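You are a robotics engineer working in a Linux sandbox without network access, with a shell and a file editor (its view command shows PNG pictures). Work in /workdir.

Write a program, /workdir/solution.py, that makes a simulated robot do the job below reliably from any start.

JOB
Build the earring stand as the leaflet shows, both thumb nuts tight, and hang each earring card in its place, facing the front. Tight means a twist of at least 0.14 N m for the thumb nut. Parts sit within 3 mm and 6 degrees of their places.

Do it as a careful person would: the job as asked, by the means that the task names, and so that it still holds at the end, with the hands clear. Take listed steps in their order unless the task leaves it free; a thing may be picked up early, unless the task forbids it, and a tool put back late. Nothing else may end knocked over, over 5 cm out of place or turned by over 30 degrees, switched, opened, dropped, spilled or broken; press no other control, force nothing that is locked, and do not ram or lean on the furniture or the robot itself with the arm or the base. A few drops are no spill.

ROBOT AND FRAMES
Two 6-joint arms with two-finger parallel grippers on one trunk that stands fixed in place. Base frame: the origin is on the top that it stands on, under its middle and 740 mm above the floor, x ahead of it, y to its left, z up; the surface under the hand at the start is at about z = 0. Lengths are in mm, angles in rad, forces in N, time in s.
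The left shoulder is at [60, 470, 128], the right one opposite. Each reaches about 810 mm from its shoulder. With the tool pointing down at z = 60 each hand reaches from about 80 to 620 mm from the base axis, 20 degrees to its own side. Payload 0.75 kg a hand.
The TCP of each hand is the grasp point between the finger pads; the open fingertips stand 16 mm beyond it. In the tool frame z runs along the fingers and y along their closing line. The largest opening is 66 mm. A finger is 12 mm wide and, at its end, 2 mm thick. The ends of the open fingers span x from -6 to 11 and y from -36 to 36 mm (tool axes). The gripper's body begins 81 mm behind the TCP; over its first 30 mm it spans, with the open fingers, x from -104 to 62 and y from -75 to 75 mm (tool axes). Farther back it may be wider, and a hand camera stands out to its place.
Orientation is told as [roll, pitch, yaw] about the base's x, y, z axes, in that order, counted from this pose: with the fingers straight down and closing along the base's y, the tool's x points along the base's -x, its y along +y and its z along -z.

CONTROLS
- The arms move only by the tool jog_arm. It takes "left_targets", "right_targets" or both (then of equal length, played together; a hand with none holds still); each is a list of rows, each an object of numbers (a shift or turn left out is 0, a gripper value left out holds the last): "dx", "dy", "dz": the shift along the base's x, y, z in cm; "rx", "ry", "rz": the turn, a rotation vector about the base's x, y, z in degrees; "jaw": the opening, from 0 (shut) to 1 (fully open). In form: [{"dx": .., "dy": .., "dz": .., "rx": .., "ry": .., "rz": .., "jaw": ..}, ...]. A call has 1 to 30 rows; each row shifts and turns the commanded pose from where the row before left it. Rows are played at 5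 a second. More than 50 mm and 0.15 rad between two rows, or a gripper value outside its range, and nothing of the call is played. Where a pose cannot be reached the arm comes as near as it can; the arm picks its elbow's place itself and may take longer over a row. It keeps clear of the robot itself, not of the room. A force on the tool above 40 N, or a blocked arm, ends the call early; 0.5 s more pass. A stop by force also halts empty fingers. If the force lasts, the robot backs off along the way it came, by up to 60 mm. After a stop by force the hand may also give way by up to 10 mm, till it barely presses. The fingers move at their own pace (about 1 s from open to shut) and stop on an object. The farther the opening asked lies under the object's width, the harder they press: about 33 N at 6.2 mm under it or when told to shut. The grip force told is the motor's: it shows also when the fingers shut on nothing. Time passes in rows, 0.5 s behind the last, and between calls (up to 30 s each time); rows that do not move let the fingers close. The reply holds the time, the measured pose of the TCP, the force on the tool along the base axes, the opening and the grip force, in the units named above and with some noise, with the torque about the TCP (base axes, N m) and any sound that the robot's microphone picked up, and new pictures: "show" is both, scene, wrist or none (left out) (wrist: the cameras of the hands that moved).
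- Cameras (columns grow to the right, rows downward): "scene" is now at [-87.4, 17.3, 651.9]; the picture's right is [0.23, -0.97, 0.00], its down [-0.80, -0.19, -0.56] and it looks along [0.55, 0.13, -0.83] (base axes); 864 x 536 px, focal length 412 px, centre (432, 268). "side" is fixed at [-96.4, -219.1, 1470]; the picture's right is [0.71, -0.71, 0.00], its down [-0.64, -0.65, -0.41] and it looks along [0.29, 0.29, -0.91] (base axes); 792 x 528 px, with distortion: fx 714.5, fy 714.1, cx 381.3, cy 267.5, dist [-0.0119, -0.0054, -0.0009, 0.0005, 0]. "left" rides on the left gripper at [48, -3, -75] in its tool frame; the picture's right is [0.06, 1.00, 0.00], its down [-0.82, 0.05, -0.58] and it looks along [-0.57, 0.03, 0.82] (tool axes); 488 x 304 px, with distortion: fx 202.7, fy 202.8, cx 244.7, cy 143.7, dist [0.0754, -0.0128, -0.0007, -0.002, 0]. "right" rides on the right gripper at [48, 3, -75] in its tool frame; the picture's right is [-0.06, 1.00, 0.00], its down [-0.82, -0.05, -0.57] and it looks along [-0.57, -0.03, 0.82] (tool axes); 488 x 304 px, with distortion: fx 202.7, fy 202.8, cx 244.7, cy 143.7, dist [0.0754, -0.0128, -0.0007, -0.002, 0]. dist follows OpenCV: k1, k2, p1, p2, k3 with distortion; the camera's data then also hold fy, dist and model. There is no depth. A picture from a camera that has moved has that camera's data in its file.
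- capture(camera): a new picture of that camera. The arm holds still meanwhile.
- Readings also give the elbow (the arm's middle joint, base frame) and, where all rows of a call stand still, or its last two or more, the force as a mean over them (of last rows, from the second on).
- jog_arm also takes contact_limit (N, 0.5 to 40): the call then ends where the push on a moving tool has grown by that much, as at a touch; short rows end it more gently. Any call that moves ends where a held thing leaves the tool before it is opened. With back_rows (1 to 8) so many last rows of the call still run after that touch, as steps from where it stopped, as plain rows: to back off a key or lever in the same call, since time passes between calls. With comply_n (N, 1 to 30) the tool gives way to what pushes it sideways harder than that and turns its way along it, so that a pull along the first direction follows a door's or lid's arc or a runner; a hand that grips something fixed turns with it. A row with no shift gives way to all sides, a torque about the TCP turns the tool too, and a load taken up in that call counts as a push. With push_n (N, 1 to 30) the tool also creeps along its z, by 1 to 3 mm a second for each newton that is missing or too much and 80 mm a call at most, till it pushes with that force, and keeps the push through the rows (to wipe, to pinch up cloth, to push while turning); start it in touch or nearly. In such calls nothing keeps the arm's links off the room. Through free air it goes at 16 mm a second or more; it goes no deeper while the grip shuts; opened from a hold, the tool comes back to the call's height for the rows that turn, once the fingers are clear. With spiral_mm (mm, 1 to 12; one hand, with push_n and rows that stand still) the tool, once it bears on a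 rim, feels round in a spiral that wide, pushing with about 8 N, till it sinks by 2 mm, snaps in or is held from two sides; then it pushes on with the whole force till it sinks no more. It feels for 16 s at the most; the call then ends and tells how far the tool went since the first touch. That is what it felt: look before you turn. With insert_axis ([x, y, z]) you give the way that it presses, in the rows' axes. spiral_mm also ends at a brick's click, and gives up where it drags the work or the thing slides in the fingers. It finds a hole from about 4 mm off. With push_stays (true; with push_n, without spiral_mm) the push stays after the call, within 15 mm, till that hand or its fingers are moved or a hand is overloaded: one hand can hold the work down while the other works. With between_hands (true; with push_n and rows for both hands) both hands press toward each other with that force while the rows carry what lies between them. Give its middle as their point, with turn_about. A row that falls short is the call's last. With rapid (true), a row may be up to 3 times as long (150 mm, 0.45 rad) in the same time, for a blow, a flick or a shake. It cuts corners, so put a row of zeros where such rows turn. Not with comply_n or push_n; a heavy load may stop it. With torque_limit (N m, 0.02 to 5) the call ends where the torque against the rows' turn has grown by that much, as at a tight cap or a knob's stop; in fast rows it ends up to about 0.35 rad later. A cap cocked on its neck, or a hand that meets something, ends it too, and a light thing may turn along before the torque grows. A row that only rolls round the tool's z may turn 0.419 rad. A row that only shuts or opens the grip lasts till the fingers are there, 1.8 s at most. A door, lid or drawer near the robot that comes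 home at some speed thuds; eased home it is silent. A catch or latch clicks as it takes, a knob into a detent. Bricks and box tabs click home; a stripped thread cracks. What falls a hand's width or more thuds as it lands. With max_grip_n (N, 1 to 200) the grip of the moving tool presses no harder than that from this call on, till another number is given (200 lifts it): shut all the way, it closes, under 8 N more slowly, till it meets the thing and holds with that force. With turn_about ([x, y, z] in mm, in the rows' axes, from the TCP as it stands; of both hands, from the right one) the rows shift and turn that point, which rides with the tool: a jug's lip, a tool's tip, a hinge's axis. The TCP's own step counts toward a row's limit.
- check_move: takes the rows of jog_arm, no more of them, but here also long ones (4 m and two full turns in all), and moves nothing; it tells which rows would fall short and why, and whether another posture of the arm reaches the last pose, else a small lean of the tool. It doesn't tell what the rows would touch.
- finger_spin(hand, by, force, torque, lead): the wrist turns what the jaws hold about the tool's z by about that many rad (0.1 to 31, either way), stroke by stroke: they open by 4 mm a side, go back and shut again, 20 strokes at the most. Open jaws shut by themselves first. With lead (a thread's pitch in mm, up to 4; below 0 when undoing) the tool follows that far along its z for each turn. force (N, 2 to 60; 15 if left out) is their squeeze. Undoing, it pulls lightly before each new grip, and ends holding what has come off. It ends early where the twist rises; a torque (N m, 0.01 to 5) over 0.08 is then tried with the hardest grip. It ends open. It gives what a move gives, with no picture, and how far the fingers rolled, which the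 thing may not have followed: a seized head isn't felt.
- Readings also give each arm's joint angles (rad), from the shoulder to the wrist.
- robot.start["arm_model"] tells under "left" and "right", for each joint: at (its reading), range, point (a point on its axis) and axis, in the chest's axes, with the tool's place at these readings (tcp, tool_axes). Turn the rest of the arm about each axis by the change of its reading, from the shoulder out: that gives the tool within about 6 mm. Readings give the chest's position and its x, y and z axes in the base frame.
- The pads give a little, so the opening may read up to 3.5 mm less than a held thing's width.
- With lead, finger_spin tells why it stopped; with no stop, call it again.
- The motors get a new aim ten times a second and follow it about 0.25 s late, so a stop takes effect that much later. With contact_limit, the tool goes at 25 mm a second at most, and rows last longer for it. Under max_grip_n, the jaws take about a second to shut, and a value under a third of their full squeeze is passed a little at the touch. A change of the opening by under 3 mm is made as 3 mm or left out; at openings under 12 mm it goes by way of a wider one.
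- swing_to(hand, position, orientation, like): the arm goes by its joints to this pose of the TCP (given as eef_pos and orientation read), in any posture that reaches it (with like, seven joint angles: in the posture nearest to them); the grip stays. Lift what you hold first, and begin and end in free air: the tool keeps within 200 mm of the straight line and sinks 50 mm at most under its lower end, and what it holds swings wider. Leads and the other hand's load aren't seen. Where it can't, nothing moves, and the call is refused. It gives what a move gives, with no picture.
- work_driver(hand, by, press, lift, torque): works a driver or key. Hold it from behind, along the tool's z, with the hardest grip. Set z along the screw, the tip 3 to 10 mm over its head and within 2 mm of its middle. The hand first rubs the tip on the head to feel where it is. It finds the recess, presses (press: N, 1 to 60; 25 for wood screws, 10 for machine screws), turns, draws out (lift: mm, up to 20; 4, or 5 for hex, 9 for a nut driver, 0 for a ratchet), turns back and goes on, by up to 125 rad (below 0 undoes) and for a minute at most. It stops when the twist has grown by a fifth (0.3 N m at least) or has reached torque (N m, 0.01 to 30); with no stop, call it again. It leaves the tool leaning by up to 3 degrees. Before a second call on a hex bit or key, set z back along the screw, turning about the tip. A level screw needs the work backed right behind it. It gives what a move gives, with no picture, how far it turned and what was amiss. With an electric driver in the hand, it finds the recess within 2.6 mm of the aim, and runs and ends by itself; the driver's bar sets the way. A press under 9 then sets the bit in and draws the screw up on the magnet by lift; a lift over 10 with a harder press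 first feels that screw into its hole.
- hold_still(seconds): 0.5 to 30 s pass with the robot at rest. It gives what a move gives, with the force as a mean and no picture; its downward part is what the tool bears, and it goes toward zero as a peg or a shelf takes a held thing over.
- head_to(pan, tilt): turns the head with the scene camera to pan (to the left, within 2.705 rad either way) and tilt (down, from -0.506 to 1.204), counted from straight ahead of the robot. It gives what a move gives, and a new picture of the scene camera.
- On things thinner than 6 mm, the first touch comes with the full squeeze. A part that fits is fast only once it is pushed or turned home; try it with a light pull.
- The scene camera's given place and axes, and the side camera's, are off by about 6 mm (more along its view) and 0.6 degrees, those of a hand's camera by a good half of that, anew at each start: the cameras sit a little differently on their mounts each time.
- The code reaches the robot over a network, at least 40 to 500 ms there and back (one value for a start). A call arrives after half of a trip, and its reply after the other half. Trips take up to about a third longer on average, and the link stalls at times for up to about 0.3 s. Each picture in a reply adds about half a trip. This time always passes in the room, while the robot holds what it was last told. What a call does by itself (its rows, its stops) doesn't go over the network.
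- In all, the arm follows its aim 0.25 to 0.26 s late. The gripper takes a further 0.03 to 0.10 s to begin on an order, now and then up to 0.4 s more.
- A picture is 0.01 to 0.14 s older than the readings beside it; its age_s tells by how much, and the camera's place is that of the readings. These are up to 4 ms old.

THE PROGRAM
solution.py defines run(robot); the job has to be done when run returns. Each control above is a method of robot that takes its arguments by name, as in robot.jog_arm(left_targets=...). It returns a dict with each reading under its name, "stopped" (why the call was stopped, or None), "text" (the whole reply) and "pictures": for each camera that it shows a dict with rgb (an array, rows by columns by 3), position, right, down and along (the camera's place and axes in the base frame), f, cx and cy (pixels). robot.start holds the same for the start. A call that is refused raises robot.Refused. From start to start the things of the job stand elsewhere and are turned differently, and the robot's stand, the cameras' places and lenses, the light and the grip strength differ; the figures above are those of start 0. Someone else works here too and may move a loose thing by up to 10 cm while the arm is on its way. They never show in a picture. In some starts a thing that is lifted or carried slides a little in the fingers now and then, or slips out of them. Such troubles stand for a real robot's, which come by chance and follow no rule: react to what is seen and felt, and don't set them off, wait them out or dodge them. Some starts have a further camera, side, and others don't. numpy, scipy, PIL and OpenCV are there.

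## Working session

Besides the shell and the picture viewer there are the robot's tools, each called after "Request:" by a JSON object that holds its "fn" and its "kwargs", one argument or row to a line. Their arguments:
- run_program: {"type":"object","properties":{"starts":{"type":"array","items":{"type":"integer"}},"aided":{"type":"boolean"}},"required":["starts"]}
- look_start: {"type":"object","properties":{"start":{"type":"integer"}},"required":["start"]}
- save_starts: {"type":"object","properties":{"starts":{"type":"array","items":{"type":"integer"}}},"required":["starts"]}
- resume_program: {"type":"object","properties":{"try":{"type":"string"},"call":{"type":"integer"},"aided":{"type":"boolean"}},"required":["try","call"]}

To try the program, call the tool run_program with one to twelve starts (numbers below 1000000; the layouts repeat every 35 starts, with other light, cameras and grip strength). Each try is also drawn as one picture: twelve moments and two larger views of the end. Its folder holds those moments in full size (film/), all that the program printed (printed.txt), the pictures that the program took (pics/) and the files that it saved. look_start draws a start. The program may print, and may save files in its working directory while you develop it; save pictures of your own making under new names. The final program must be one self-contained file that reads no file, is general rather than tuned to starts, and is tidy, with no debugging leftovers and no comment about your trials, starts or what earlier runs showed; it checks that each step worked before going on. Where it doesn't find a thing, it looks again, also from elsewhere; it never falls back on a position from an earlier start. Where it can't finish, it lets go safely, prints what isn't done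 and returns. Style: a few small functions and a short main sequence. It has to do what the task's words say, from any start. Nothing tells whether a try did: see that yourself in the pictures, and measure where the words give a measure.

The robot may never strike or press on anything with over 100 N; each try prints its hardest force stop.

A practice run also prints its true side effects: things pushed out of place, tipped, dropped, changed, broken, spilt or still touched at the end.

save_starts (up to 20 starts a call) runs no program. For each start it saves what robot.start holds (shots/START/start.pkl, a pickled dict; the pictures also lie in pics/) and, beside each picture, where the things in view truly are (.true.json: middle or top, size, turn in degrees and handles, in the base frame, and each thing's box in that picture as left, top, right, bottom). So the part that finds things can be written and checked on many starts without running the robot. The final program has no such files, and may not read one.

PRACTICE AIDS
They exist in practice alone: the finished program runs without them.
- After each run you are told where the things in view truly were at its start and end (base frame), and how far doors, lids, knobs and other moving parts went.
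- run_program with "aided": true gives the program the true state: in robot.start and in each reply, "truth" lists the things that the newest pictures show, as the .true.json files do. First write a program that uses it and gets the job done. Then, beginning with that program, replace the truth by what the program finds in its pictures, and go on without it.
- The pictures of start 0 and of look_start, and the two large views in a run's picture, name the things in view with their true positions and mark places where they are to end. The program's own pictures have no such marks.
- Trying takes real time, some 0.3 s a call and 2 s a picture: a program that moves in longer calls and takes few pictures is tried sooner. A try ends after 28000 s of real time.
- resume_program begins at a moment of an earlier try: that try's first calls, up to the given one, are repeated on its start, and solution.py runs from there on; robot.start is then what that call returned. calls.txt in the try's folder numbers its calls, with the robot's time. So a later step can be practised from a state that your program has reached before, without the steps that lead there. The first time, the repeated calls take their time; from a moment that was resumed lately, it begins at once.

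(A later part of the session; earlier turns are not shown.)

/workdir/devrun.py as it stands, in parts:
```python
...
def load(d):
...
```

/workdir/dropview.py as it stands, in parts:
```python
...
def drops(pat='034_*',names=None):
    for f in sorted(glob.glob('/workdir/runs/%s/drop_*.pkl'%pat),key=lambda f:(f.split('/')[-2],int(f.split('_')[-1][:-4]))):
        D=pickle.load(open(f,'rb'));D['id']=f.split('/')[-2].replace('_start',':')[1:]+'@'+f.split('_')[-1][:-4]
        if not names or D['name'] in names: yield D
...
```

```bash
cd /workdir; cat src/k_tray.py src/l_cards.py src/m_main.py src/n_search.py
```

```text
MAST = np.r_[np.insert(circle(0, 0, 60), 2, 20, 1), np.insert(circle(0, 0, 30), 2, 300, 1)]
CARD_REACH = 570


def tray_room(cell, places, hand):
    """For each place: the free room round the tray, and round a square of half-width hand above it."""
    points = np.concatenate([MAST, *[place(cell.where(p), p.shape.points[::9]) for p in cell.parts if p.frame != "tray"]])
    gaps = abs((points[:, :2] - places[:, None]) @ cell.world.where("tray")[:2, :2]).max(-1)
    return (gaps - np.interp(points[:, 2], (60, 115), (80, hand))).min(-1)


def tray_shift(cell):
    """The straight pull, about along the tray, after which the cards are best in reach with room for the hand."""
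    tray, pulls = cell.world.where("tray"), []
    corners = np.array(rectangle(-56, 56, -56, 56)) @ tray[:2, :2].T - cell.arm.shoulder[:2]
    for angle in range(-21, 22, 3):
        places = place(tray @ pose(rpy=(0, 0, angle)), [(0, -k, 0) for k in range(0, 330, 10)])[:, :2]
        room = np.minimum(tray_room(cell, places, 95), places[:, 1] + 70)
        tolls = np.cumsum(1 + 10 * (np.maximum(25 - room, 0) / 19) ** 3)
        beyond = np.maximum(norm(places[:, None] + corners, axis=-1).max(-1) - CARD_REACH, 0)
        marks = tolls + beyond + 1.5 * np.maximum(15 - tray_room(cell, places, 130), 0) + abs(angle) / 3
        pulls.append((marks.min(), places[marks.argmin()]))
    return place(inv(tray), (*min(pulls, key=lambda pull: pull[0])[1], 0))


def slide_tray(cell, start, end, jaw, shift, turn=0):
    """Lowers the fingers to the start and takes the tray along to the end, both in the tray's frame."""
    cell.travel(raised(cell.world.where("tray") @ start, 50), jaw=jaw)
    cell.track("tray")
    tray = cell.world.where("tray")
    cell.settle(raised(tray @ start, 42), 2)
    cell.go(tray @ start)
    cell.go(tray @ end, speed=12, pressing=True)
    cell.world.put("tray", tray @ pose(shift, (0, 0, turn)), 6, 5)
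    backed = pose(-13 * tray[:3, :3] @ unit(shift)) @ cell.world.where()
    cell.go(backed, raised(backed, 45))
    middle = cell.world.where("tray")[:3, 3]
    azimuth = np.degrees(np.arctan2(*(middle - cell.arm.shoulder)[1::-1]))
    views = [looking_at(middle, 230, azimuth + aside, 65) for aside in (0, 30, -30)]
    cell.travel(cell.easiest(views, 66), jaw=66)
    cell.track("tray")


def fetch_tray(cell):
    """Draws the tray into reach, with a fingertip behind the foot of a card in its near row; notes where it has stood."""
    relief = cell.relief([part for part in cell.parts if part.frame == "tray"])
    for _ in range(4):
        tray, shift = cell.world.where("tray"), tray_shift(cell)
        if norm(shift) < 25:
            return
        places = [tray @ pose(share * shift) for share in np.linspace(0, 1, 6)]
        grips = [(hand_at((0, -54, 23), yaw, pitch), abs(pitch) / 4) for yaw in (0, 180) for pitch in (0, -8, 8, -16, 16)]
        grip = min(grips, key=lambda g: g[1] + max(cell.awkwardness(m @ g[0], 28, relief) for m in places))[0]
        cell.tray_trail.append(tray)
        turn = np.degrees(np.arctan2(shift[0], -shift[1])) * (1 - np.exp(-norm(shift) / 120))
        slide_tray(cell, grip, pose(shift, (0, 0, turn)) @ pose((0, -19, 0)) @ grip, 28, shift, turn)
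    raise Trouble("the tray does not come nearer")


def return_tray(cell):
    """Pushes the tray back by its near edge the way it came; the hand leans away from the mast at first."""
    for _ in range(12):
        if not cell.tray_trail:
            return
        shift = (inv(cell.world.where("tray")) @ cell.tray_trail[-1])[:3, 3]
        if shift[1] < 25:
            cell.tray_trail.pop()
            continue
        slant = np.clip(shift[0] / shift[1], -0.45, 0.45)
        shift[0] = slant * shift[1]
        slide_tray(cell, hand_at((-80 * slant, -100, 10), 90, 12), hand_at(shift + (-80 * slant, -86, 10), 90, -8),
                   66, shift)
    raise Trouble("the tray does not go back")


CARD_ROWS = [("pink", "black", "pink"), ("teal", "cream", "teal"), ("black", "cream", "black")]  # from the lowest rail up


def card_seat(column, row):
    y, z = NOTCHES[row]
    return pose((52 * (column - 1), y, TOP + z + 6))


def card_grip(cell, card, seat):
    """The easiest way to hold a card by its hook, both where it is and at its place."""
    relief, ways = cell.relief([part for part in cell.parts if part.name in CARDS]), []
    for yaw in (0, 180):
        for pitch in (0, -4, 4, -8, 8, -12, 12, -16, 16):
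            grip = hand_at((0, 0, -4), yaw, pitch)
            mark = (cell.awkwardness(raised(cell.where(card) @ grip, 5), 26, relief)
                    + cell.awkwardness(cell.world.where("stand") @ seat @ grip, 14, relief))
            ways.append((mark + abs(pitch) / 4, grip))
    return min(ways, key=lambda way: way[0])[1]


def take_card(cell, card, grip):
    cell.travel(raised(cell.where(card) @ grip, 22), jaw=26 if card.frame == "tray" else 15)
    cell.track(card.frame)
    cell.locate(card, moved(spread((3, 0.3, 0.4), (4, 0.3, 0.3)), pose((0, -3, -44 if card.frame == "tray" else 0))))
    target = pose(cell.where(card)[:3, 3], (0, 0, np.degrees(turn_about_z(cell.where(card))))) @ grip
    cell.settle(raised(target, 10), 1.5)
    cell.settle(target, 1.2)
    cell.seize(card, 7.3)
    card.at = inv(grip)
    cell.go(raised(cell.world.where(), 18), speed=6)


def hang_card(cell, card, seat):
    """Brings the card's back up to the rail, then lowers its hook over it; under the sign, the hand leans forward."""
    tilt = 8 if seat[1, 3] > 40 else 0

    def at(height, back):
        return cell.carrying(card, cell.world.where("stand") @ seat @ pose((0, back - tilt / 5, height), (tilt, 0, 0)))

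    cell.travel(at(22, -8))
    for _ in range(4):
        cell.track("stand")
        cell.locate_held(card, 0.3)
        cell.settle(at(15, -3), 1.2)
        cell.go(at(13, 0.5), at(1, 0.5), speed=4, pressing=True)
        if cell.within(card, "stand")[2, 3] < seat[2, 3] + 4:
            break
        cell.go(at(15, 0), at(22, -8))
    else:
        raise Trouble(f"the {card.name} card does not go onto its rail")
    cell.release(card, 13, "stand", seat)
    cell.go(cell.world.where() @ pose((0, 0, -24)), speed=8)


def set_card_back(cell, card, seat, depth):
    """Pushes a card's hook back against the rail with shut fingers; else its weight tips the rail forward."""
    def at(back, up=0):
        return cell.world.where("stand") @ seat @ pose((0, back - 7, up - 3)) @ hand

    ways = [pose(rpy=(8, 0, 0)) @ hand_at((0, 0, 0), yaw, pitch) for yaw in (0, 180) for pitch in (0, -8, 8)]
    relief = cell.relief([part for part in cell.parts if part.name in CARDS])
    hand = min(ways, key=lambda way: cell.awkwardness(cell.world.where("stand") @ seat @ pose((0, -10, 0)) @ way, 0, relief))
    cell.travel(at(-7, 25), jaw=0)
    cell.track("stand")
    cell.settle(at(-6), 1.5)
    cell.go(at(depth), speed=3, pressing=True)
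    cell.go(at(-7), at(-9, 25), speed=8)


def lean(part, seat):
    """By how many degrees a part leans from its seat."""
    return np.degrees(np.arccos(min(part.at[:3, 2] @ seat[:3, 2], 1)))


def card_is_hung(cell, card, seat):
    cell.track("stand")
    if not cell.locate(card, spread((2.5, 0.7, 1), (4, 0.5, 0.5)), 0.35):
        raise Trouble(f"the {card.name} card is not on its rail")
    return (abs((inv(seat) @ card.at)[:3, 3]) < 2.2).all()


# ---------------------------------------------------------------- the job

def named(cell, name):
    return [part for part in cell.parts if part.name == name]


def fit_side(cell, side, x):
    if side.frame == "rack":
        take_side(cell, side)
    seat_side(cell, side, x)


def fit_nut(cell, nut, x):
    if nut.frame == "table":
        take_nut(cell, nut)
    if nut.frame == "tool":
        start_nut(cell, nut, x)
    tighten_nut(cell, nut, x)


def fit_bar(cell, bar, y, z):
    for _ in range(4):
        if bar.frame != "tool":
            bar.at, grip, bar.seat = bar_grip(cell, bar, pose((0, y, TOP + z - 14)))
            take_bar(cell, bar, grip)
        seat_bar(cell, bar, bar.seat)
        if bar_is_seated(cell, bar, bar.seat):
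            bar.at = bar.seat
            return
    raise Trouble(f"the {bar.name} does not sit in both notches")


def fit_card(cell, card, seat):
    for _ in range(4):
        if card.frame != "tool":
            take_card(cell, card, card_grip(cell, card, seat))
        hang_card(cell, card, seat)
        if card_is_hung(cell, card, seat):
            return
    raise Trouble(f"the {card.name} card does not hang in its place")


def straighten_row(cell, cards, seats):
    for depth in (4, 5.5, 7, 7):
        inspect(cell, seats[1][:3, 3] - (0, 0, 15), (90,))
        for card in cards:
            cell.locate(card, spread((1, 1, 0.5), (4, 0.5, 0.5)), 0.3)
        print("LEAN", [round(lean(card, seat), 1) for card, seat in zip(cards, seats)])
        if depth > 4 and np.median([lean(card, seat) for card, seat in zip(cards, seats)]) < 3.5:
            return
        for card, seat in zip(cards, seats):
            set_card_back(cell, card, seat, depth)
    raise Trouble("a row of cards does not hang straight")


def look_round(cell):
    """Takes the hand out of the way and finds everything anew."""
    cell.go(raised(cell.world.where(), 30))
    cell.travel(pose((200, 640, 270)) @ DOWN)
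    view = head_view(cell)
    for frame in World.FLAT:
        m = find(view, shape_of(cell, frame), cell.world.where(frame)[:2, 3], 130, seen_from(cell, view, frame), 1.0)
        if m is not None:
            cell.world.put(frame, m, 8, 1.5)
    loose = [nut for nut in named(cell, "nut") if nut.frame == "table"]
    for nut in loose:
        nut.at = pose((0, 0, -100))
    for nut, m in zip(loose, find_nuts(cell, view, (300, 150), 300)):
        nut.at = m


def attempt(cell, step, *arguments):
    for _ in range(3):
        try:
            return step(cell, *arguments)
        except Trouble as trouble:
            print("Trying again:", trouble)
            if cell.arm.width < 1 and any(part.frame == "tool" for part in cell.parts):
                raise
            look_round(cell)
    raise Trouble("gave up")


def steps(cell):
    sides, cards = (SIDE_X, -SIDE_X), {colour: named(cell, colour) for colour in CARDS}
    job = [*[(fit_side, side, x) for side, x in zip(named(cell, "side"), sides)],
           *[(fit_nut, nut, x) for nut, x in zip(named(cell, "nut"), sides)],
           *[(fit_bar, bar, y, z) for bar, (y, z) in zip(named(cell, "rail") + named(cell, "sign"), NOTCHES)],
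           (fetch_tray,)]
    for row in (2, 1, 0):
        hung, seats = [cards[colour].pop(0) for colour in CARD_ROWS[row]], [card_seat(column, row) for column in range(3)]
        job += [*[(fit_card, card, seat) for card, seat in zip(hung, seats)], (straighten_row, hung, seats)]
    return job + [(return_tray,), (inspect, (0, 14, 100), (90, -90), 200)]


def run(robot):
    cell = Cell(robot)
    try:
        survey(cell)
        for step in steps(cell):
            attempt(cell, *step)
    except (Trouble, robot.Refused) as trouble:
        print("Not finished:", trouble)
# ---------------------------------------------------------------- finding a part that has fallen

TINTS = np.array([[1, 1, 1], [-1, 1, 0], [0, -1, 1]]).T / (1.2, 0.07, 0.07)  # log colour to brightness and two tints
HALF_TURNS = [np.diag([*signs, 1.]) for signs in ((1, 1, 1), (1, -1, -1), (-1, 1, -1), (-1, -1, 1))]


def directed_edges(level):
    """For eight directions, how sharply an image steps at each pixel; soft grain and shade count for little."""
    y, x = np.mgrid[-6:7, -6:7]
    maps = []
    for turn in np.arange(8) * np.pi / 8:
        across, along = x * np.cos(turn) + y * np.sin(turn), y * np.cos(turn) - x * np.sin(turn)
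        kernels = [across * np.exp(-0.5 * (across / width) ** 2 - along ** 2 / 10) for width in (0.8, 1.7)]
        sharp, soft = (cv2.filter2D(level.astype(np.float32), -1, k / (k * across).sum()) for k in kernels)
        maps.append(np.sqrt(np.maximum((sharp * (sharp - soft)).mean(2), 0)))
    return np.array(maps)


class Sight:
    """A picture as evidence for a missing part: its colour, and edges that the known bodies do not explain."""

    def __init__(self, view, bodies, colour):
        self.view, self.bodies, self.to_view = view, bodies, inv(view.pose).astype(np.float32)
        face, body, planes, colours = view.draw(bodies)
        self.near = (planes[face] * view.rays(np.indices(view.size).T)).sum(-1).astype(np.float32)
        hidden = np.array([shape.faces[0][2] in (MASK, PAPER) for shape, _ in bodies] + [False])[body[face]]
        free = cv2.erode((view.valid & ~hidden).astype(np.uint8), np.ones((9, 9))) > 0
        seen, expected = np.log(view.light), colours[face]
        found = directed_edges(seen)
        faint = FAINT + 2 * np.median(found.max(0)[free])
        found = found ** 2 / (found ** 2 + faint ** 2) * (found / (found.max(0) + 1e-6)) ** 3
        drawn = directed_edges(np.random.default_rng(0).random((len(planes), 6))[face])
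        drawn = (drawn > 0.03) & (drawn > 0.5 * drawn.max(0))
        new = [free & (cv2.dilate(edges.astype(np.uint8), np.ones((3, 3))) == 0) for edges in drawn]
        seen = seen - np.median((seen - expected)[free], 0)
        misfit = [norm((seen - c) @ TINTS, axis=-1) for c in (expected, np.log(np.array(colour) * 0.85 + 18))]
        tint = (np.minimum(cv2.erode(misfit[0], np.ones((3, 3))), 3.5) - np.minimum(misfit[1], 4)) / 3
        inside = (TINT * np.clip(tint, -0.5, 1) - BUSY * (found.max(0) - 0.15)) * free
        self.maps = {}
        for blur in (4, 2, 1):
            maps = [cv2.dilate(edges * ok, np.ones((blur // 2 * 2 + 1,) * 2)) for edges, ok in zip(found, new)]
            maps = [m - (cv2.blur(m, (25, 25)) + BIAS) * ok for m, ok in zip(maps, new)]
            self.maps[blur] = np.array([cv2.GaussianBlur(m, (0, 0), blur * 0.6) for m in [*maps, inside]], np.float32)

    def evidence(self, points, directions, blur):
        """How well points (x, y, z along the last axis but one) go with edges in these directions, or with a face."""
        x, y, z = np.moveaxis(self.to_view[:3, :3] @ points + self.to_view[:3, 3:], -2, 0)
        dx, dy, dz = np.moveaxis(self.to_view[:3, :3] @ directions, -2, 0)
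        near = 1 / np.maximum(z, NEAR)
        x, y = x * near, y * near
        kind = np.rint(np.arctan2(dx - x * dz, y * dz - dy) * np.float32(8 / np.pi)).astype(np.int32) & 7
        u, v = (np.clip(a * np.float32(f) + np.float32(c + 0.5), 0, n - 1).astype(np.int32)
                for a, f, c, n in zip((x, y), self.view.focal, self.view.centre, self.view.size))
        return self.maps[blur][np.where(directions.any(-2), kind, 8), v, u] * (self.near[v, u] < near * 1.02)


FAINT, TINT, BUSY, BIAS = 0.006, 0.6, 0.3, 0.08


class Probes:
    """Points on a shape's sharp edges, with their directions and the faces beside them, and points within its faces."""

    def __init__(self, shape, count):
        e = np.array([edge for edge in shape.edges if edge[2] @ edge[3] < 0.87])
        lengths = np.cumsum(norm(e[:, 1] - e[:, 0], axis=1))
        at = np.interp((np.arange(count) + 0.5) / count * lengths[-1], np.r_[0, lengths], np.arange(len(e) + 1))
        e = e[at.astype(int)]
        points = e[:, 0] + (at % 1)[:, None] * (e[:, 1] - e[:, 0])
        inner = points.mean(0) + (points[::3] - points.mean(0)) * np.resize([0.85, 0.6, 0.75, 0.4], (len(e[::3]), 1))
        self.points, self.directions, *self.normals = (
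            np.r_[a, b].T.astype(np.float32) for a, b in
            ((points, inner), (unit(e[:, 1] - e[:, 0]), 0 * inner), (e[:, 2], 0 * inner + 1), (e[:, 3], 0 * inner - 1)))

    def facing(self, eyes):
        return np.any([eyes @ n > (n * self.points).sum(0) for n in self.normals], 0)

    def marks(self, poses, sights, blur):
        turns, shifts = poses[:, :3, :3], poses[:, :3, 3:]
        points, directions = turns @ self.points + shifts, turns @ self.directions
        return sum(sight.evidence(points, directions, blur)
                   * self.facing(((sight.view.pose[:3, 3:] - shifts) * turns).sum(1).astype(np.float32))
                   for sight in sights).mean(1)


def many(turns, shifts):
    poses = np.tile(np.eye(4, dtype=np.float32), (len(shifts), 1, 1))
    poses[:, :3, :3], poses[:, :3, 3] = turns.as_matrix(), shifts
    return poses


def random_turns(size, count, rng):
    """Ways in which a thing of this size may lie, lean or stand; lying is the most likely."""
    faces = Rotation.from_euler("xy", [(0, 90), (90, 0), (0, 0), (0, -90), (-90, 0), (180, 0)], degrees=True)
    lying = faces[rng.choice(6, count, p=np.tile(size ** -0.7, 2) / 2 / (size ** -0.7).sum())]
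    tilts = rng.normal(size=(count, 3)) * rng.choice([0.03, 0.15, 0.45], (count, 1))
    return Rotation.from_rotvec(tilts) * Rotation.from_euler("z", rng.uniform(0, 2 * np.pi, (count, 1))) * lying


def rough_poses(sights, probes, turns, centre, reach, step=4):
    """For each turn, the best place on a grid round the centre."""
    rim, span = int(norm(probes.points, axis=0).max() / step) + 2, 2 * reach // step
    size, corner = (2 * rim + 14, span + 2 * rim, span + 2 * rim), np.r_[centre[:2] - reach - rim * step, 0]
    grid = (np.indices(size).reshape(3, -1)[::-1] * step + corner[:, None]).astype(np.float32)
    kinds = np.array([pose(rpy=(0, up, turn))[:3, 0] for up, count in ((0, 8), (40, 4), (-40, 4), (90, 1))
                      for turn in np.arange(count) * 180 / count] + [np.zeros(3)], np.float32)
    volumes = np.array([(200 / len(sights) * sum(sight.evidence(grid, kind[:, None], 4) for sight in sights))
                        .astype(np.int16).reshape(size) for kind in kinds])
    shifts = []
    for turn in turns.as_matrix():
        cells = np.rint(turn @ probes.points / step).astype(int)
        kind = np.where(probes.directions.any(0), abs(kinds @ turn @ probes.directions).argmax(0), -1)
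        offset, total = np.array([rim, rim, -cells[2].min()]), np.zeros((14, span, span), np.int16)
        for k, x, y, z in np.c_[kind, cells.T + offset][probes.facing(turn[2] * 300)]:
            total += volumes[k, z:z + 14, y:y + span, x:x + span]
        shifts.append(corner + step * (np.unravel_index(total.argmax(), total.shape)[::-1] + offset))
    return many(turns, shifts)


def likely_poses(shape, sights, reliefs, centre, reach, count=4000):
    """Poses of a shape that go best with the sights and rest on something, the best first; and their marks."""
    rng, low, high = np.random.default_rng(0), shape.points.min(0), shape.points.max(0)
    middle, size = pose((low + high) / 2), high - low
    few, more = (Probes(shape.at(inv(middle)), number) for number in (60, 180))
    levers = np.hypot(np.roll(size, 1), np.roll(size, 2)) / 2

    def marks(poses, probes, blur):
        points = np.moveaxis(poses[:, :3, :3] @ few.points + poses[:, :3, 3:], 1, 2)
        amiss = np.maximum(reliefs[0].lift(points) - 14, 0) + np.maximum(-reliefs[1].lift(points, 4) - 3, 0)
        return np.concatenate([probes.marks(some, sights, blur) for some in np.array_split(poses, len(poses) // 500 + 1)]) - amiss / 50

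    poses = rough_poses(sights, few, random_turns(size, count, rng), centre, reach)
    poses = poses[np.argsort(-marks(poses, few, 4))]
    for keep, probes, blur, rounds in ((300, few, 4, 3), (100, few, 2, 6), (8, more, 2, 5), (12, more, 1, 14)):
        coarse = np.c_[poses[:, :3, 3] / 12, poses[:, :3, :2].reshape(-1, 6) * 2]
        poses = poses[np.sort(np.unique(np.rint(coarse), axis=0, return_index=True)[1])[:keep]]
        if keep == 8:
            poses = (poses[:, None] @ np.float32(HALF_TURNS)).reshape(-1, 4, 4)
        for _ in range(rounds):
            steps = rng.normal(size=(len(poses), 50, 6)) * rng.choice([0.3, 1, 2.5], (len(poses), 50, 1)) * blur
            steps = (steps * rng.choice([0, 1], steps.shape) * (np.arange(50) > 0)[:, None]).reshape(-1, 6)
            tries = np.repeat(poses, 50, 0) @ many(Rotation.from_rotvec(steps[:, 3:] / levers), steps[:, :3] * (size / 100 + 0.6))
            found = marks(tries, probes, blur).reshape(-1, 50)
            poses = tries[np.arange(len(poses)) * 50 + found.argmax(1)]
        poses = poses[np.argsort(-found.max(1))]
    return poses @ inv(middle), np.sort(found.max(1))[::-1]
```

```bash
cd /workdir; cat dev.py devcell.py sol.sh build.py dropset.py t31.py lg.py ov.py; ls; ls runs | tail -30
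```

```text
import glob,pickle,sys,os,time
for _f in sorted(glob.glob('/workdir/src/[a-z]_*.py')): exec(compile(open(_f).read(),_f,'exec'))
from geo import save,tile,grid,lgd,tool,Cam,rectify
def overlay(v,bodies,s=2,crop=None,fits=(),rot=True,gain=1.3):
    im=cv2.resize(np.clip(v.rgb*gain,0,255).astype(np.uint8),None,fx=s,fy=s,interpolation=cv2.INTER_CUBIC)
    d=v.draw(bodies)
    cols=[(0,255,255),(255,0,255),(255,255,255),(255,255,0)]
    for k,(sh,m) in enumerate(bodies):
        if not sh.edges: continue
        if sh.faces and tuple(sh.faces[0][2])==MASK:
            mk=cv2.resize((d[1][d[0]]==k).astype(np.uint8),None,fx=s,fy=s,interpolation=0); im[(mk>0)&(cv2.erode(mk,np.ones((3,3)))==0)]=(255,128,0); continue
        p,n,c=v.edge_points(sh,m,d,step=2.5 if s<4 else 1.5)
        for u in v.pixels(place(m,p)):
            x,y=np.rint((u+.5)*s-.5).astype(int)
            if 0<=x<im.shape[1] and 0<=y<im.shape[0]: im[y,x]=cols[k%4]
    for f in fits:
        if f.share>0:
            for u,q in zip(v.pixels(place(f.pose,f.points)),f.match):
                if q<.25: cv2.circle(im,tuple(np.rint((u+.5)*s-.5).astype(int).tolist()),1,(255,0,0),-1)
    if rot and v.size[0]==488: im=im[::-1,::-1]
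    if crop: im=im[crop[1]*s:crop[3]*s,crop[0]*s:crop[2]*s]
    return im
def locate(shape,points):
    e=np.array(shape.edges);a=e[:,0];d=e[:,1]-a
    t=np.clip(((points[:,None]-a)*d).sum(2)/np.maximum((d*d).sum(1),1e-9),0,1)
    k=norm(points[:,None]-a-t[...,None]*d,axis=2).argmin(1)
    return k,t[np.arange(len(k)),k][:,None]
def bundle(build,par,sig,items,iters=(3,2,2,1.5,1,1,.8,.8),psig=(5,2)):
    """items: list of [view,pose,others]; par dict; sig dict of free params"""
    par=dict(par);p0=dict(par);names=list(sig);n=len(names);g0=[it[1].copy() for it in items]
    for width in iters:
        sh=build(**par);E=np.array(sh.edges)
        dE=[(np.array(build(**{**par,k:par[k]+.01}).edges)-E)/.01 for k in names]
        H=np.zeros((n+6*len(items),)*2);b=np.zeros(len(H));info=[]
        for j,(v,m,oth) in enumerate(items):
            P,N,C=v.edge_points(sh,m,v.draw([(sh,m),*oth]),step=3)
            k,t=locate(sh,P);S=v.slopes(m,P,N)
            J=np.c_[np.array([((d[k,0]*(1-t)+d[k,1]*t)*S[:,:3]).sum(1) for d in dE]).T.reshape(len(P),n),S]
            st,wh=v.edge_strength(v.pixels(place(m,P)),N,C,8)
            fit=st*np.exp(-.5*(wh/width)**2);kk=fit.argmax(1);rr=np.arange(len(P));w=fit[rr,kk]/(fit[rr,kk]+.2)*4
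            idx=np.r_[:n,n+6*j:n+6*j+6];H[np.ix_(idx,idx)]+=J.T@(J*w[:,None]);b[idx]+=J.T@(w*wh[rr,kk])
            W=inv(spread(*psig));H[n+6*j:n+6*j+6,n+6*j:n+6*j+6]+=W;b[n+6*j:n+6*j+6]-=W@to_vec(inv(g0[j])@m)
            info.append((round(float(fit[rr,kk].mean()),2),round(float(np.sqrt((w*wh[rr,kk]**2).sum()/w.sum())),2)))
        for i,k in enumerate(names): H[i,i]+=1/sig[k]**2;b[i]-=(par[k]-p0[k])/sig[k]**2
        x=np.linalg.solve(H,b)
        for i,k in enumerate(names): par[k]+=x[i]
        for j,it in enumerate(items): it[1]=it[1]@from_vec(x[n+6*j:n+6*j+6])
    sd=np.sqrt(np.diag(inv(H)))
    print(' '.join('%s=%.2f(%.2f)'%(k,par[k],sd[i]) for i,k in enumerate(names)));print(info)
    return par
"development harness: logging, overlays, checkpoints"
import sys; sys.path.insert(0,'/workdir')
import dev,copy
from dev import *
from devrun import Rec
from exlib import aim
P=lambda t:pose(t['centre'][:2]+[0],(0,0,t['yaw']))
def log(*a):
    with open('log.txt','a') as f: print(*a,file=f)
def d6(m): v=to_vec(m);return np.r_[v[:3],np.degrees(v[3:])]
_look,_observe,_locate,_follow,_grip=Cell.look,Cell.observe,Cell.locate,Arm.follow,Arm.grip
def snap(c):
    W=c.world
    pickle.dump((c.robot.n,W.where('camera'),W.where(),c.arm.width,[(p.name,p.frame,c.where(p)) for p in c.parts]),open('states.pkl','ab'))
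def look(c,*frames):
    out=_look(c,*frames);snap(c);return out
def observe(c,frame,*a,**k):
    W=c.world;g=inv(W.where())@W.where(frame);r=_observe(c,frame,*a,**k);e=difference(inv(g),inv(W.where(frame))@W.where())
    log(c.robot.n,'  observe',frame,'%.2f'%r,-e[:3].round(1),-np.degrees(e[3:]).round(1));return r
def locate(c,part,*a,**k):
    g=part.at;r=_locate(c,part,*a,**k);log(c.robot.n,'  locate',part.name,part.frame,r,'%.2f/%d'%(dev.LAST.share,dev.LAST.count),d6(inv(g)@part.at).round(1));snap(c);return r
def follow(a,path,*b,**k):
    _follow(a,path,*b,**k)
    if len(path):
        e=difference(a.chain(a.q)[0],a.chain(path[-1])[0])
        log(a.robot.n,a.hand[0],'t%.0f'%a.reply['time'],'rows',len(path),a.chain(a.q)[0][:3,3].round(),'err',e[:3].round(1),np.degrees(e[3:]).round(1),'F',a.reply[a.hand+'_force'],'w',a.width,a.reply['stopped'] or '')
_send=Arm.send
def send(a,rows,**k):
    r=_send(a,rows,**k);t=[l for l in a.reply['text'].split('\n') if 'heard' in l]
    if t or not r or (rows and all(x.get('dx',0)==0 for x in rows) and sum(x.get('rz',0) for x in rows)<-1): log(a.robot.n,'send t%.0f'%a.reply['time'],'j6 %.0f twist %.2f'%(np.degrees(a.q[5]),a.twist()),a.width,(a.reply['stopped'] or '')[:75],*t)
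    return r
Arm.send=send
def grip(a,*b,**k):
    _grip(a,*b,**k);log(a.robot.n,'grip',b,a.width,a.reply[a.hand+'_finger_force'])
_fit=Fit.__init__
def fit(f,*a,**k): _fit(f,*a,**k);dev.LAST=f
Fit.__init__=fit
Cell.look,Cell.observe,Cell.locate,Arm.follow,Arm.grip=look,observe,locate,follow,grip
def checkpoint(c,tag,quiet=False):
    rb=c.robot;n=rb.n;c.robot=c.arm.robot=None;v,c.view=c.view,None
    if hasattr(c,'right'): c.right.robot=None
    pickle.dump((n,c),open('cp_%s.pkl'%tag,'wb'));c.robot=c.arm.robot=rb;c.view=v
    if hasattr(c,'right'): c.right.robot=rb
    if not quiet: print('checkpoint',tag,n)
def restore(robot,d,tag):
    n,c=pickle.load(open('/workdir/runs/%s/cp_%s.pkl'%(d,tag),'rb'));rb=Rec(robot,n);c.robot=c.arm.robot=rb
    if hasattr(c,'right'): c.right.robot=rb
    return c
TRAY_ORDER=(('black','cream','teal'),('cream','pink','black'),('black','teal','pink'))
slot=lambda i,j:pose((56*i,56*j,6),(-1.3,0,0))@pose((0,3.15,48.4))
def aided_cell(robot):
    rb=Rec(robot);c=Cell(rb);c.right=Arm(rb,'right');T=rb.start['truth']
    by=lambda n:[t for t in T if t['name']==n]
    c.world.put('stand',P(by('earring stand base')[0]),3,1)
    c.world.put('rack',P(min(by('stepped side'),key=lambda t:t['centre'][1])),3,1)
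    cards=by('earring card');c.world.put('tray',pose([*np.mean([t['centre'][:2] for t in cards],0),0],(0,0,cards[0]['yaw']))@pose((0,-3,0)),3,1)
    c.add('base',BASE,'stand');c.add('rack',RACK,'rack');c.add('tray',TRAY,'tray')
    for x in (0,-40): c.add('side',SIDE,'rack',pose((x,-2,16)))
    for x in (114,88,62): c.add('rail',RAIL,'rack',pose((x,-8,22),(0,0,90)))
    c.add('sign',SIGN,'rack',pose((36,-8,22),(0,0,90)))
    for j,r in enumerate(TRAY_ORDER):
        for i,k in enumerate(r): c.add(k,CARDS[k],'tray',slot(i-1,j-1))
    return c
def right_to(c,m,**k):
    a=c.right;a.follow(a.paced([a.posture(m)],35),**k)
def show(c,t,d,az,el):
    try: right_to(c,aim(t,d,az,el,18),show='wrist')
    except Trouble: log('unreachable show')
def calib(c):
    S=c.world.where('stand')
    c.travel(aim(S[:3,3],260,0,75,15));c.look('tool','stand','rack','tray')
    c.travel(aim(S[:3,3],230,60,70,15),jaw=35);c.look('tool','stand','rack')
    c.travel(aim(S[:3,3],240,-80,70,15),jaw=66);c.look('stand','tray')
def watch(rb):
    "logs true jumps of things between pictures (aided runs)"
    put=rb.put;last={}
    def put2(name,kw,r):
        put(name,kw,r)
        for t in r.get('truth') or []:
            if t['name']=='earring stand base':
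                p=np.r_[t['centre'][:2],t['yaw']]
                if 'p' in last and norm(p-last['p'])>3: log(rb.n,'TRUE base moved',(p-last['p']).round())
                last['p']=p
    rb.put=put2;return rb
def main(robot,start=None,until=99,TRIES=3):
    import traceback
    dev.print=lambda *a:log(*a);dev.d6=d6;dev.TRIES=TRIES
    k=0;out=[]
    try:
        if start:
            c=restore(robot,*start);watch(c.robot);k=start[1]
            if not hasattr(c,'tray_trail'): c.tray_trail=[]
        else: c=Cell(watch(Rec(robot)));survey(c)
        for step in steps(c)[k:until]:
            log(c.robot.n,'STEP',k,step[0].__name__);checkpoint(c,k,quiet=True)
            try:
                if step[0]==fit_card and not any(p.name=='rail' and p.frame=='stand' and abs(p.at[1,3]-step[2][1,3])<5 for p in c.parts): raise Trouble('no rail')
                attempt(c,*step)
            except Trouble as e:
                out.append('%d@%d %s'%(k,c.robot.n,str(e)[:40]));log(c.robot.n,'FAILED',k,e)
                held=[p for p in c.parts if p.frame=='tool']
                if k<2 or (held and c.arm.width>1): break
                for p in held: p.frame,p.at='table',pose((0,0,-200))
                c.go(raised(c.world.where(),30))
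            k+=1
    except Exception as e: log(traceback.format_exc());out.append('CRASH %d %r'%(k,e))
    print(out)
#!/bin/bash
# sol.sh "args of main" [module]
cat > /workdir/solution.py <<X
import sys; sys.path.insert(0,'/workdir')
from ${2:-devcell} import main
def run(robot): main(robot$1)
X
"joins src/*.py into solution.py"
import glob,sys
parts=[open(f).read().strip('\n') for f in sorted(glob.glob('/workdir/src/[a-z]_*.py')) if not any(k in f for k in sys.argv[1:])]
open('/workdir/solution.py','w').write('\n\n\n'.join(parts)+'\n')
"dev: runs the job without nuts, with injected drops; pictures of each drop go to drop_N.pkl"
from devcell import *
import devcell,traceback
INJ={'on':None}
_travel=Cell.travel
def travel(c,target,jaw=None,**k):
    if INJ['on'] is not None and any(p.frame=='tool' for p in c.parts):
        INJ['now']=INJ['on'];INJ['on']=None
    return _travel(c,target,jaw,**k)
Cell.travel=travel
_fol=Arm.follow
def follow(a,path,*b,**k):
    if INJ.get('now') is not None:
        j=int(INJ['now']*(len(path)-1));INJ['now']=None
        rows=a.rows(path[:j+6])+[{}]*3
        j=max(j-2,0);rows[j].update(opening(a.width+10));rows[min(j+5,len(rows)-1)].update(opening(0))
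        a.send(rows);a.goal=a.q
        raise Trouble('injected drop')
    return _fol(a,path,*b,**k)
Arm.follow=follow
def round_views(c,point,dist,el,count):
    opts=[];R=c.relief()
    for az in range(0,360,20):
        t=looking_at(point,dist,az,el)
        try: q=c.world.joints(t)
        except Trouble: continue
        if R.lift(place(t,np.r_[fingers(66).points,PALM.points]),10)<-5 and abs(q[5])<2.9: opts.append((q[5],t))
    opts.sort(key=lambda o:o[0]);out=[]
    if not opts: return out
    for i in np.unique(np.linspace(0,len(opts)-1,count+(len(opts)>14)).round().astype(int)[:count]):
        c.travel(opts[i][1],jaw=66);r=c.robot.capture(camera='left');c.view=View(r['pictures']['left']);c.world.forget_play()
        sh=[c.observe(f) for f in ('stand','rack','tray')]
        out.append(dict(pic=r['pictures']['left'],cam=c.world.where('camera'),tool=c.world.where(),w=c.arm.width,truth=r.get('truth'),share=sh,parts=[(p.name,p.frame,c.where(p)) for p in c.parts]))
    return out
NAMES={'side':'stepped side','rail':'card rail','sign':'stall sign',**{k:'earring card' for k in CARDS}}
def record(c,part,start,real):
    stop=c.world.where()[:3,3];c.parts.remove(part);n=c.robot.n
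    c.go(raised(c.world.where(),20));c.travel(pose((200,640,270))@DOWN,jaw=66)
    r=c.robot.head_to(pan=.35,tilt=.98);c.arm.read(r)
    back=stop+unit(start-stop)*min(norm(start-stop),110);back[2]=20
    far=round_views(c,back,290,64,4)
    T=[t for rr in [r]+far for t in rr.get('truth') or [] if t['name']==NAMES.get(part.name)]
    known=[place(c.where(p),(p.shape.points.min(0)+p.shape.points.max(0))/2) for p in c.parts if NAMES.get(p.name)==NAMES.get(part.name)]+LOST+[np.zeros(3)]
    gap=lambda t:min(norm(np.array(t['centre'])-k) for k in known)
    t=max(T,key=gap) if T else None
    near=round_views(c,np.array(t['centre']),175,62,3) if t and t['centre'][2]>-20 else []
    if t: LOST.append(np.array(t['centre']))
    pickle.dump(dict(name=part.name,start=start,stop=stop,head=r['pictures']['scene'],far=far,near=near,truth=t,real=real,lost=list(LOST[:-1])),open('drop_%d.pkl'%n,'wb'))
    log(n,'DROP',part.name,real,t and (t['centre'],t['tilt'],t['foot_top_z']))
LOST=[]
def main(robot,inject=True):
    dev.print=lambda *a:log(*a);dev.d6=d6;dev.TRIES=3
    s=int(os.getcwd().split('start')[-1]);rng=np.random.default_rng(s);out=[]
    drop={0:[2,3,1],1:[2,3,4,5,6,7],2:[2,4+s%3,7]+list(9+rng.choice(9,3,replace=False)),3:[3]+list(9+rng.choice(9,5,replace=False))}[s%4] if inject else []
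    try:
        c=Cell(watch(Rec(robot)));survey(c);S=steps(c)
        for k in ([0,2,3,1] if inject and s%4==0 else range(8 if inject and s%4==1 else 18 if inject else 20)):
            step=S[k]
            if k in (2,3) and k not in drop: c.parts.remove(step[1]);continue
            if step[0]==fit_card and k not in drop and not any(p.name=='rail' and p.frame=='stand' and abs(p.at[1,3]-step[2][1,3])<5 for p in c.parts): continue
            log(c.robot.n,'STEP',k,step[0].__name__);checkpoint(c,k,quiet=True)
            INJ['on']=rng.uniform(.1,1) if k in drop else None
            start=c.where(step[1])[:3,3] if len(step)>1 and k<18 else None
            for _ in range(2):
                try: step[0](c,*step[1:]);break
                except Trouble as e:
                    log(c.robot.n,'TROUBLE',k,e);out.append('%d %s'%(k,str(e)[:25]))
                    held=[p for p in c.parts if p.frame=='tool']
                    if held and (c.arm.width<1 or 'injected' in str(e)): record(c,held[0],start,'injected' not in str(e));break
                    look_round(c)
            if k<2 and step[1].frame!='stand' and not(inject and s%4==0): break
        if not inject:
            c.robot.hold_still(seconds=30);c.robot.capture(camera='left')
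    except Exception as e: log(traceback.format_exc());out.append('CRASH %d %r'%(k,e))
    print([o for o in out if 'injected' not in o])
from dropview import *
from nutset import SH
GT=pickle.load(open('gt.pkl','rb')) if os.path.exists('gt.pkl') else {}
def mid(sh): return (sh.points.min(0)+sh.points.max(0))/2
def earlier(D):
    run,n=D['id'].split('@');return [(k,'table',m) for i,(k,m) in GT.items() if i.split('@')[0]==run and int(i.split('@')[1])<int(n)]
def setup(D,which=('far',)):
    S=[];col=SH[D['name']].faces[0][2]
    for x in sum((D[w] for w in which),[]):
        v=mkview(x);S.append(Sight(v,[(fingers(x['w']),inv(v.pose)@x['tool'])]+[(SH[k],inv(v.pose)@m) for k,f,m in x['parts']+earlier(D)],col))
    back=D['stop']+unit(D['start']-D['stop'])*min(norm(D['start']-D['stop']),110)
    parts=D['far'][-1]['parts']+earlier(D)
    return S,[Relief([(SH[k],m) for k,f,m in parts if k in ('base','rack','tray')]),Relief([(SH[k],m) for k,f,m in parts])],back
def one(D):
    if not D['far']: return D['id'],None,None
    sh=SH[D['name']];t0=time.time();t=D['truth']
    if MODE=='gt':
        if not t: S,R,back=setup(D);P,sc=likely_poses(sh,S,R,back,180,1500)
        else: S,R,back=setup(D,('far','near'));P,sc=likely_poses(sh,S,R,np.array(t['centre']),24,12000)
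    else: S,R,back=setup(D,('far',) if MODE=='far' else ('far','near'));P,sc=likely_poses(sh,S,R,back,180)
    e=[norm(place(m,mid(sh))-t['centre']) for m in P] if t else [0]
    k=int(np.argmin(np.array(e)>12))
    print(D['id'],D['name'],len(S),'%.0fs'%(time.time()-t0),'err %.0f'%e[0],'sc %.2f'%sc[0],'tilt %.0f'%np.degrees(np.arccos(np.clip(P[0][2,2],-1,1))),t and t['tilt'],'| good',k if min(e)<=12 else None,'%.2f'%sc[k],flush=True)
    return D['id'],P,sc
BAD=('34:20@74','34:23@205')
if __name__=='__main__':
    from multiprocessing import Pool
    cv2.setNumThreads(1);MODE=sys.argv[1]
    Ds=[D for D in drops('03[24]_*',sys.argv[2:]) if D['id'] not in BAD]
    with Pool(2) as p: out=p.map(one,Ds,1)
    pickle.dump({a:(b,c) for a,b,c in out},open('found_%s.pkl'%MODE,'wb'))
"lg.py RUN from to [filter-out regex]: compact log"
import sys,glob,re
d=glob.glob('/workdir/runs/%s_start%s'%tuple((sys.argv[1]+':*').split(':')[:2]))[0];a,b=int(sys.argv[2]),int(sys.argv[3]);skip=sys.argv[4] if len(sys.argv)>4 else 'observe tool|grip'
n=0;tw=[]
for l in open(d+'/log.txt'):
    m=re.match(r'(\d+) ',l)
    if m: n=int(m[1])
    if not a<=n<=b or re.search(skip,l): continue
    m=re.match(r'\d+ send t\d+ j6 \S+ twist (\S+) (\S+) $',l)
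    if m: tw.append(m[1][-3:]+('' if float(m[2])>20 else '/'+m[2]));continue
    if tw: print('   tw',*tw);tw=[]
    l=re.sub(r'(?<=[\[ ])-?0\.(?=[ \]])','0',l);l=re.sub(r'\. ',' ',l);l=re.sub(r'\s+',' ',l).replace('[ ','[').replace(' ]',']').replace('.]',']').replace(', ',' ').replace('observe','ob').replace('locate','lo').replace('rows ','r').replace(' l t',' t')
    print(l[:170])
"ov.py RUN [calls...] : hand pictures with the program's belief drawn over them"
from dev import *
from devrun import load
d=glob.glob('runs/%s_start%s'%tuple((sys.argv[1]+':*').split(':')[:2]))[0];args=[a for a in sys.argv[2:] if '=' not in a];opt=dict(a.split('=') for a in sys.argv[2:] if '=' in a)
S={};f=open(d+'/states.pkl','rb')
while True:
    try: s=pickle.load(f);S[s[0]]=s
    except EOFError: break
L=load(d);n0=L[0].get('n0',0)
SH={'base':BASE,'rack':RACK,'tray':TRAY,'side':SIDE,'rail':RAIL,'sign':SIGN,'nut':NUT,**CARDS}
ims=[];s=int(opt.get('s',2));crop=eval(opt.get('crop','None'))
for n in ([int(a) for a in args] or sorted(S)):
    r=L[n-n0]
    if n in S and 'left' in r['pictures']:
        _,cam,tool_,w,parts=S[n];v=View(r['pictures']['left']);v.pose=cam;B=[(SH[k],inv(cam)@m) for k,fr,m in parts if k in SH]
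        d_=v.draw(B+[(fingers(w),inv(cam)@tool_)])
        im=cv2.resize(np.clip(v.rgb*float(opt.get('g',1.2)),0,255).astype(np.uint8),None,fx=s,fy=s,interpolation=cv2.INTER_CUBIC)
        for (sh,m),(k,fr,_) in zip(B,[p for p in parts if p[0] in SH]):
            if opt.get('raw'): break
            for u in v.pixels(place(m,v.edge_points(sh,m,d_,step=3 if s<4 else 1.5)[0])):
                x,y=np.rint((u+.5)*s-.5).astype(int)
                if 0<=x<im.shape[1]-1 and 0<=y<im.shape[0]-1: im[y:y+1+(s>2),x:x+1+(s>2)]=(255,0,255) if fr=='tool' else (0,255,255)
        im=im[::-1,::-1]
    elif not r['pictures']: continue
    else:
        k=list(r['pictures'])[0];im=r['pictures'][k]['rgb'];im=cv2.resize(im if k=='scene' else im[::-1,::-1],None,fx=s,fy=s,interpolation=cv2.INTER_CUBIC)
    if crop: im=im[crop[1]*s:crop[3]*s,crop[0]*s:crop[2]*s]
    im=im.copy();cv2.putText(im,str(n),(3,20),0,.7,(255,0,0),2);ims.append(im)
save(tile(ims,int(opt.get('c',2))))
__pycache__
basefits.pkl
batch.py
build.py
cal0.py
cal1.py
cal2.py
cal3.py
cal4.py
cal5.py
cal6.py
dev.py
devcell.py
devrun.py
drops.py
dropset.py
dropview.py
exlib.py
exp.py
exp_pull.py
exp_tilt.py
found.pkl
found_gt.pkl
fr1.py
fr2.py
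fr3.py
fr4.py
fr5.py
fr6.py
gather.py
geo.py
lay.py
layouts.pkl
lg.py
mont.py
nutset.py
obs0.pkl
ov.py
pics
rackfit.pkl
runs
shots
simlay.py
slides.py
sol.sh
solution.py
src
src_032
src_034
start0
sub.py
t1.py
t10.py
t11.py
t12.py
t13.py
t14.py
t15.py
t16.py
t17.py
t18.py
t19.py
t2.py
t20.py
t21.py
t22.py
t3.py
t30.py
t31.py
t32.py
t33.py
t34.py
t35.py
t4.py
t5.py
t6.py
t7.py
t8.py
t9.py
tilth.py
tilts.py
trayerr.py
v
zoom.py
032_start6
032_start7
032_start8
032_start9
033_start3
034_start16
034_start17
034_start18
034_start19
034_start20
034_start21
034_start22
034_start23
034_start24
034_start25
034_start26
034_start27
035_start13
035_start28
035_start29
035_start30
035_start31
035_start32
035_start33
035_start34
035_start7
035_start9
036_start30
036_start31
036_start32
```

```bash
cd /workdir; export OMP_NUM_THREADS=1 OPENBLAS_NUM_THREADS=1; cat dropview.py nutset.py | head -40; cat devrun.py; python3 lg.py 035:13 470 500 | tail -25; ls runs/035_start13 | head -40; tail -3 runs/035_start13/calls.txt | cut -c1-200
```

```text
from dev import *
def drops(pat='034_*',names=None):
    for f in sorted(glob.glob('/workdir/runs/%s/drop_*.pkl'%pat),key=lambda f:(f.split('/')[-2],int(f.split('_')[-1][:-4]))):
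        D=pickle.load(open(f,'rb'));D['id']=f.split('/')[-2].replace('_start',':')[1:]+'@'+f.split('_')[-1][:-4]
        if not names or D['name'] in names: yield D
def crop(v,p,mm,size=250):
    q=place(inv(v.pose),p);u=v.pixels(q);r=int(mm*v.focal[0]/max(q[2],50))
    im=cv2.getRectSubPix(v.rgb,(r,r),tuple(u.astype(float).tolist()))
    if v.size[0]==488: im=im[::-1,::-1]
    return cv2.resize(np.clip(im*1.15,0,255).astype(np.uint8),(size,size),interpolation=cv2.INTER_CUBIC)
def mkview(x):
    v=View(x['pic']);v.pose=x['cam'];return v
if __name__=='__main__':
    ims=[]
    for D in drops(sys.argv[1],sys.argv[3:]):
        t=D['truth']
        if not t: continue
        V=[mkview(x) for x in (D['near'] or D['far'])]
        im=crop(V[len(V)//2],np.array(t['centre']),float(sys.argv[2]),300);cv2.putText(im,'%s %s t%d'%(D['id'],D['name'],t['tilt']),(3,15),0,.5,(255,0,0),2);ims.append(im)
    save(tile(ims,5));print(len(ims))
from dev import *
from devrun import load
import re
SH={'base':BASE,'rack':RACK,'tray':TRAY,'side':SIDE,'rail':RAIL,'sign':SIGN,'nut':NUT,'leaflet':LEAFLET,**CARDS}
def states(d):
    S={};f=open(d+'/states.pkl','rb')
    while True:
        try: s=pickle.load(f);S[s[0]]=s
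        except EOFError: return S
def items(pats,what='locate nut'):
    for pat in pats:
      for d in sorted(glob.glob('/workdir/runs/'+pat)):
        if not os.path.exists(d+'/states.pkl'): continue
        S=states(d);L=load(d);n0=L[0].get('n0',0)
        for l in open(d+'/log.txt'):
            if re.search(what,l):
                n=int(l.split()[0])
                if n in S and 'left' in L[n-n0]['pictures']:
                    _,cam,tool_,w,parts=S[n];v=View(L[n-n0]['pictures']['left']);v.pose=cam
                    yield d.split('/')[-1],n,l,v,tool_,w,parts
import pickle,sys,os,traceback
class Rec:
    "records every reply (without pixels) for offline replay"
    def __init__(s,rb,n=0):
        s.rb=rb;s.Refused=rb.Refused;s.start=rb.start;s.f=open('rec.pkl','wb');s.n=n;s.put('start',{},{**rb.start,'n0':n})
    def put(s,name,kw,r):
        import cv2
        r=dict(r);r['pictures']={c:{**p,'rgb':cv2.imencode('.png',p['rgb'])[1]} for c,p in r.get('pictures',{}).items()}
        pickle.dump((name,kw,r),s.f);s.f.flush()
    def __getattr__(s,name):
        def call(**kw):
            r=getattr(s.rb,name)(**kw);s.n+=1;s.put(name,kw,r);return r
        return call
def load(d):
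    import cv2
    out=[];f=open(d+'/rec.pkl','rb')
    while True:
        try: n,kw,r=pickle.load(f)
        except EOFError: return out
        for p in r['pictures'].values(): p['rgb']=cv2.imdecode(p['rgb'],1)
        r['call']=n;r['kw']=kw;out.append(r)
483 ob stand 0.75 [0.1 -0.2 -0.2] [0 0 0] 
483 lo cream stand True 0.81/50 [-0.3 0.8 0.6 -0.3 0 0.2] 
483 STEP 15 fit_card 
485 t934 r24 [475 57 95] err [1.8 0.3 5.2] [-0.5 -0.6 0.1] F [-3.0 2.1 -0.7] w 26.0 
486 ob tray 0.66 [-1.7 -1.9 -2.1] [-0.5 0.3 0] 
486 lo teal tray True 0.66/66 [0.1 -0.3 -0.1 0.7 0 0] 
487 t936 r3 [474 55 82] err [-0.6 0.7 2.8] [0.1 -0.1 0] F [0.7 1.1 -0.2] w 26.0 
488 t937 r1 [474 53 82] err [0.1 -1.2 2.3] [-0.4 -0.1 0] F [-3.3 3.4 -0.4] w 26.0 
489 t938 r1 [474 53 79] err [-0.1 -0.9 -0.1] [-0.3 -0.1 0] F [0.4 0.8 0.5] w 26.0 
490 t939 r2 [475 53 78] err [0.8 -0.8 8.7] [-0.4 -0.4 -0.1] F [-0.8 0.3 -0.3] w 26.0 
491 t940 r2 [475 54 71] err [1 -0.3 1.9] [-0.1 -0.5 0] F [2.9 -2.9 0.6] w 26.0 
493 send t944 j6 122 twist -0.01 0.0 stopped in row 4 (left hand): the held thing left the tool; the commanded p 
Trying again: a move was cut short: stopped in row 4 (left hand): the held thing left the tool; the commanded pose is now the measured one 
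493 FAILED 15 a move was cut short: stopped in row 4 (left hand): the held thing left the tool; the commanded pose is now the measured one 
494 t945 r5 [474 54 98] err [0.1 1 -15.5] [1 0.7 0] F [-0.3 0.4 -0.5] w 0.0 
494 STEP 16 straighten_row 
496 t954 r37 [222 180 184] err [-0.9 2.5 3.1] [0.2 -0.1 -0.1] F [2.4 -1.5 0.7] w 66.0 
497 ob stand 0.76 [1.4 1.1 -0.3] [-0.1 -0.3 -0.3] 
497 lo teal stand True 0.78/86 [0.1 0.1 0.1 0.9 0.2 0.1] 
497 lo cream stand True 0.77/78 [-0.5 -0.6 -0.1 1.1 0 -0.1] 
497 lo teal table False 0.00/0 [0 0 0 0 0 0] 
LEAN [np.float64(3.5) np.float64(0.9) np.float64(0.0)] 
498 t959 r18 [208 120 153] err [-1.5 -0.7 2] [-0.1 -0.1 -0.4] F [0.2 -1.0 1.8] w 0.0 
499 ob stand 0.73 [0 -0.7 -0.8] [0 -0.1 0.1] 
500 t961 r4 [206 121 129] err [-1.5 0.1 1.7] [-0.2 -0.1 0] F [0.7 0.0 2.0] w 0.0 
calls.txt
cp_0.pkl
cp_1.pkl
cp_10.pkl
cp_11.pkl
cp_12.pkl
cp_13.pkl
cp_14.pkl
cp_15.pkl
cp_16.pkl
cp_17.pkl
cp_18.pkl
cp_19.pkl
cp_2.pkl
cp_20.pkl
cp_21.pkl
cp_22.pkl
cp_3.pkl
cp_4.pkl
cp_5.pkl
cp_6.pkl
cp_7.pkl
cp_8.pkl
cp_9.pkl
film
film.png
log.txt
pics
printed.txt
rec.pkl
solution.py
states.pkl
580 1106.2 s capture
581 1108.1 s jog_arm
582 1108.2 s capture
```

```bash
cd /workdir; export OMP_NUM_THREADS=1 OPENBLAS_NUM_THREADS=1; cat > mkgt.py <<'E'
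from dropview import *
F=pickle.load(open('found_gt.pkl','rb'))
G={D['id']:(D['name'],F[D['id']][0][0].astype(float)) for D in drops('03[24]_*',[]) if D['id'] in F and F[D['id']][0] is not None and D['truth']}
pickle.dump(G,open('gt.pkl','wb'));print(len(G))
E
python3 mkgt.py; (python3 t31.py far > far.txt 2>&1 &) ; sleep 1; python3 - <<'E'
import pickle
s=pickle.load(open('/workdir/shots/0/start.pkl','rb'))
print(s['arm_model']['right'])
E
```

```text
42
{'at': [-0.34802, 0.03281, 0.0, 1.63747, -0.00175, 1.49959, -0.34383], 'range': [[-3.05433, 3.05433], [-1.81514, 1.22173], [0.0, 0.0], [0.03491, 3.10669], [-3.05433, 3.05433], [-1.8326, 2.19911], [-3.05433, 3.05433]], 'point': [[60.0, -470.0, -48.0], [60.0, -470.0, 0.0], [60.0, -470.0, 0.0], [125.2, -493.6, 297.9], [312.3, -561.5, 278.1], [405.8, -595.5, 268.1], [403.0, -594.6, 163.4]], 'axis': [[0.0, 0.0, 1.0], [0.341, 0.9401, 0.0], [0.0, 0.0, 0.0], [0.341, 0.9401, 0.0], [0.9354, -0.3393, -0.0993], [0.3409, 0.9401, -0.0018], [-0.0271, 0.0079, -0.9996]], 'slides': [False, False, False, False, False, False, False], 'tcp': [400.5, -593.9, 68.5], 'tool_axes': [[-0.9996, 0.0046, 0.0264], [0.0048, 1.0, 0.0078], [-0.0264, 0.0079, -0.9996]]}
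```

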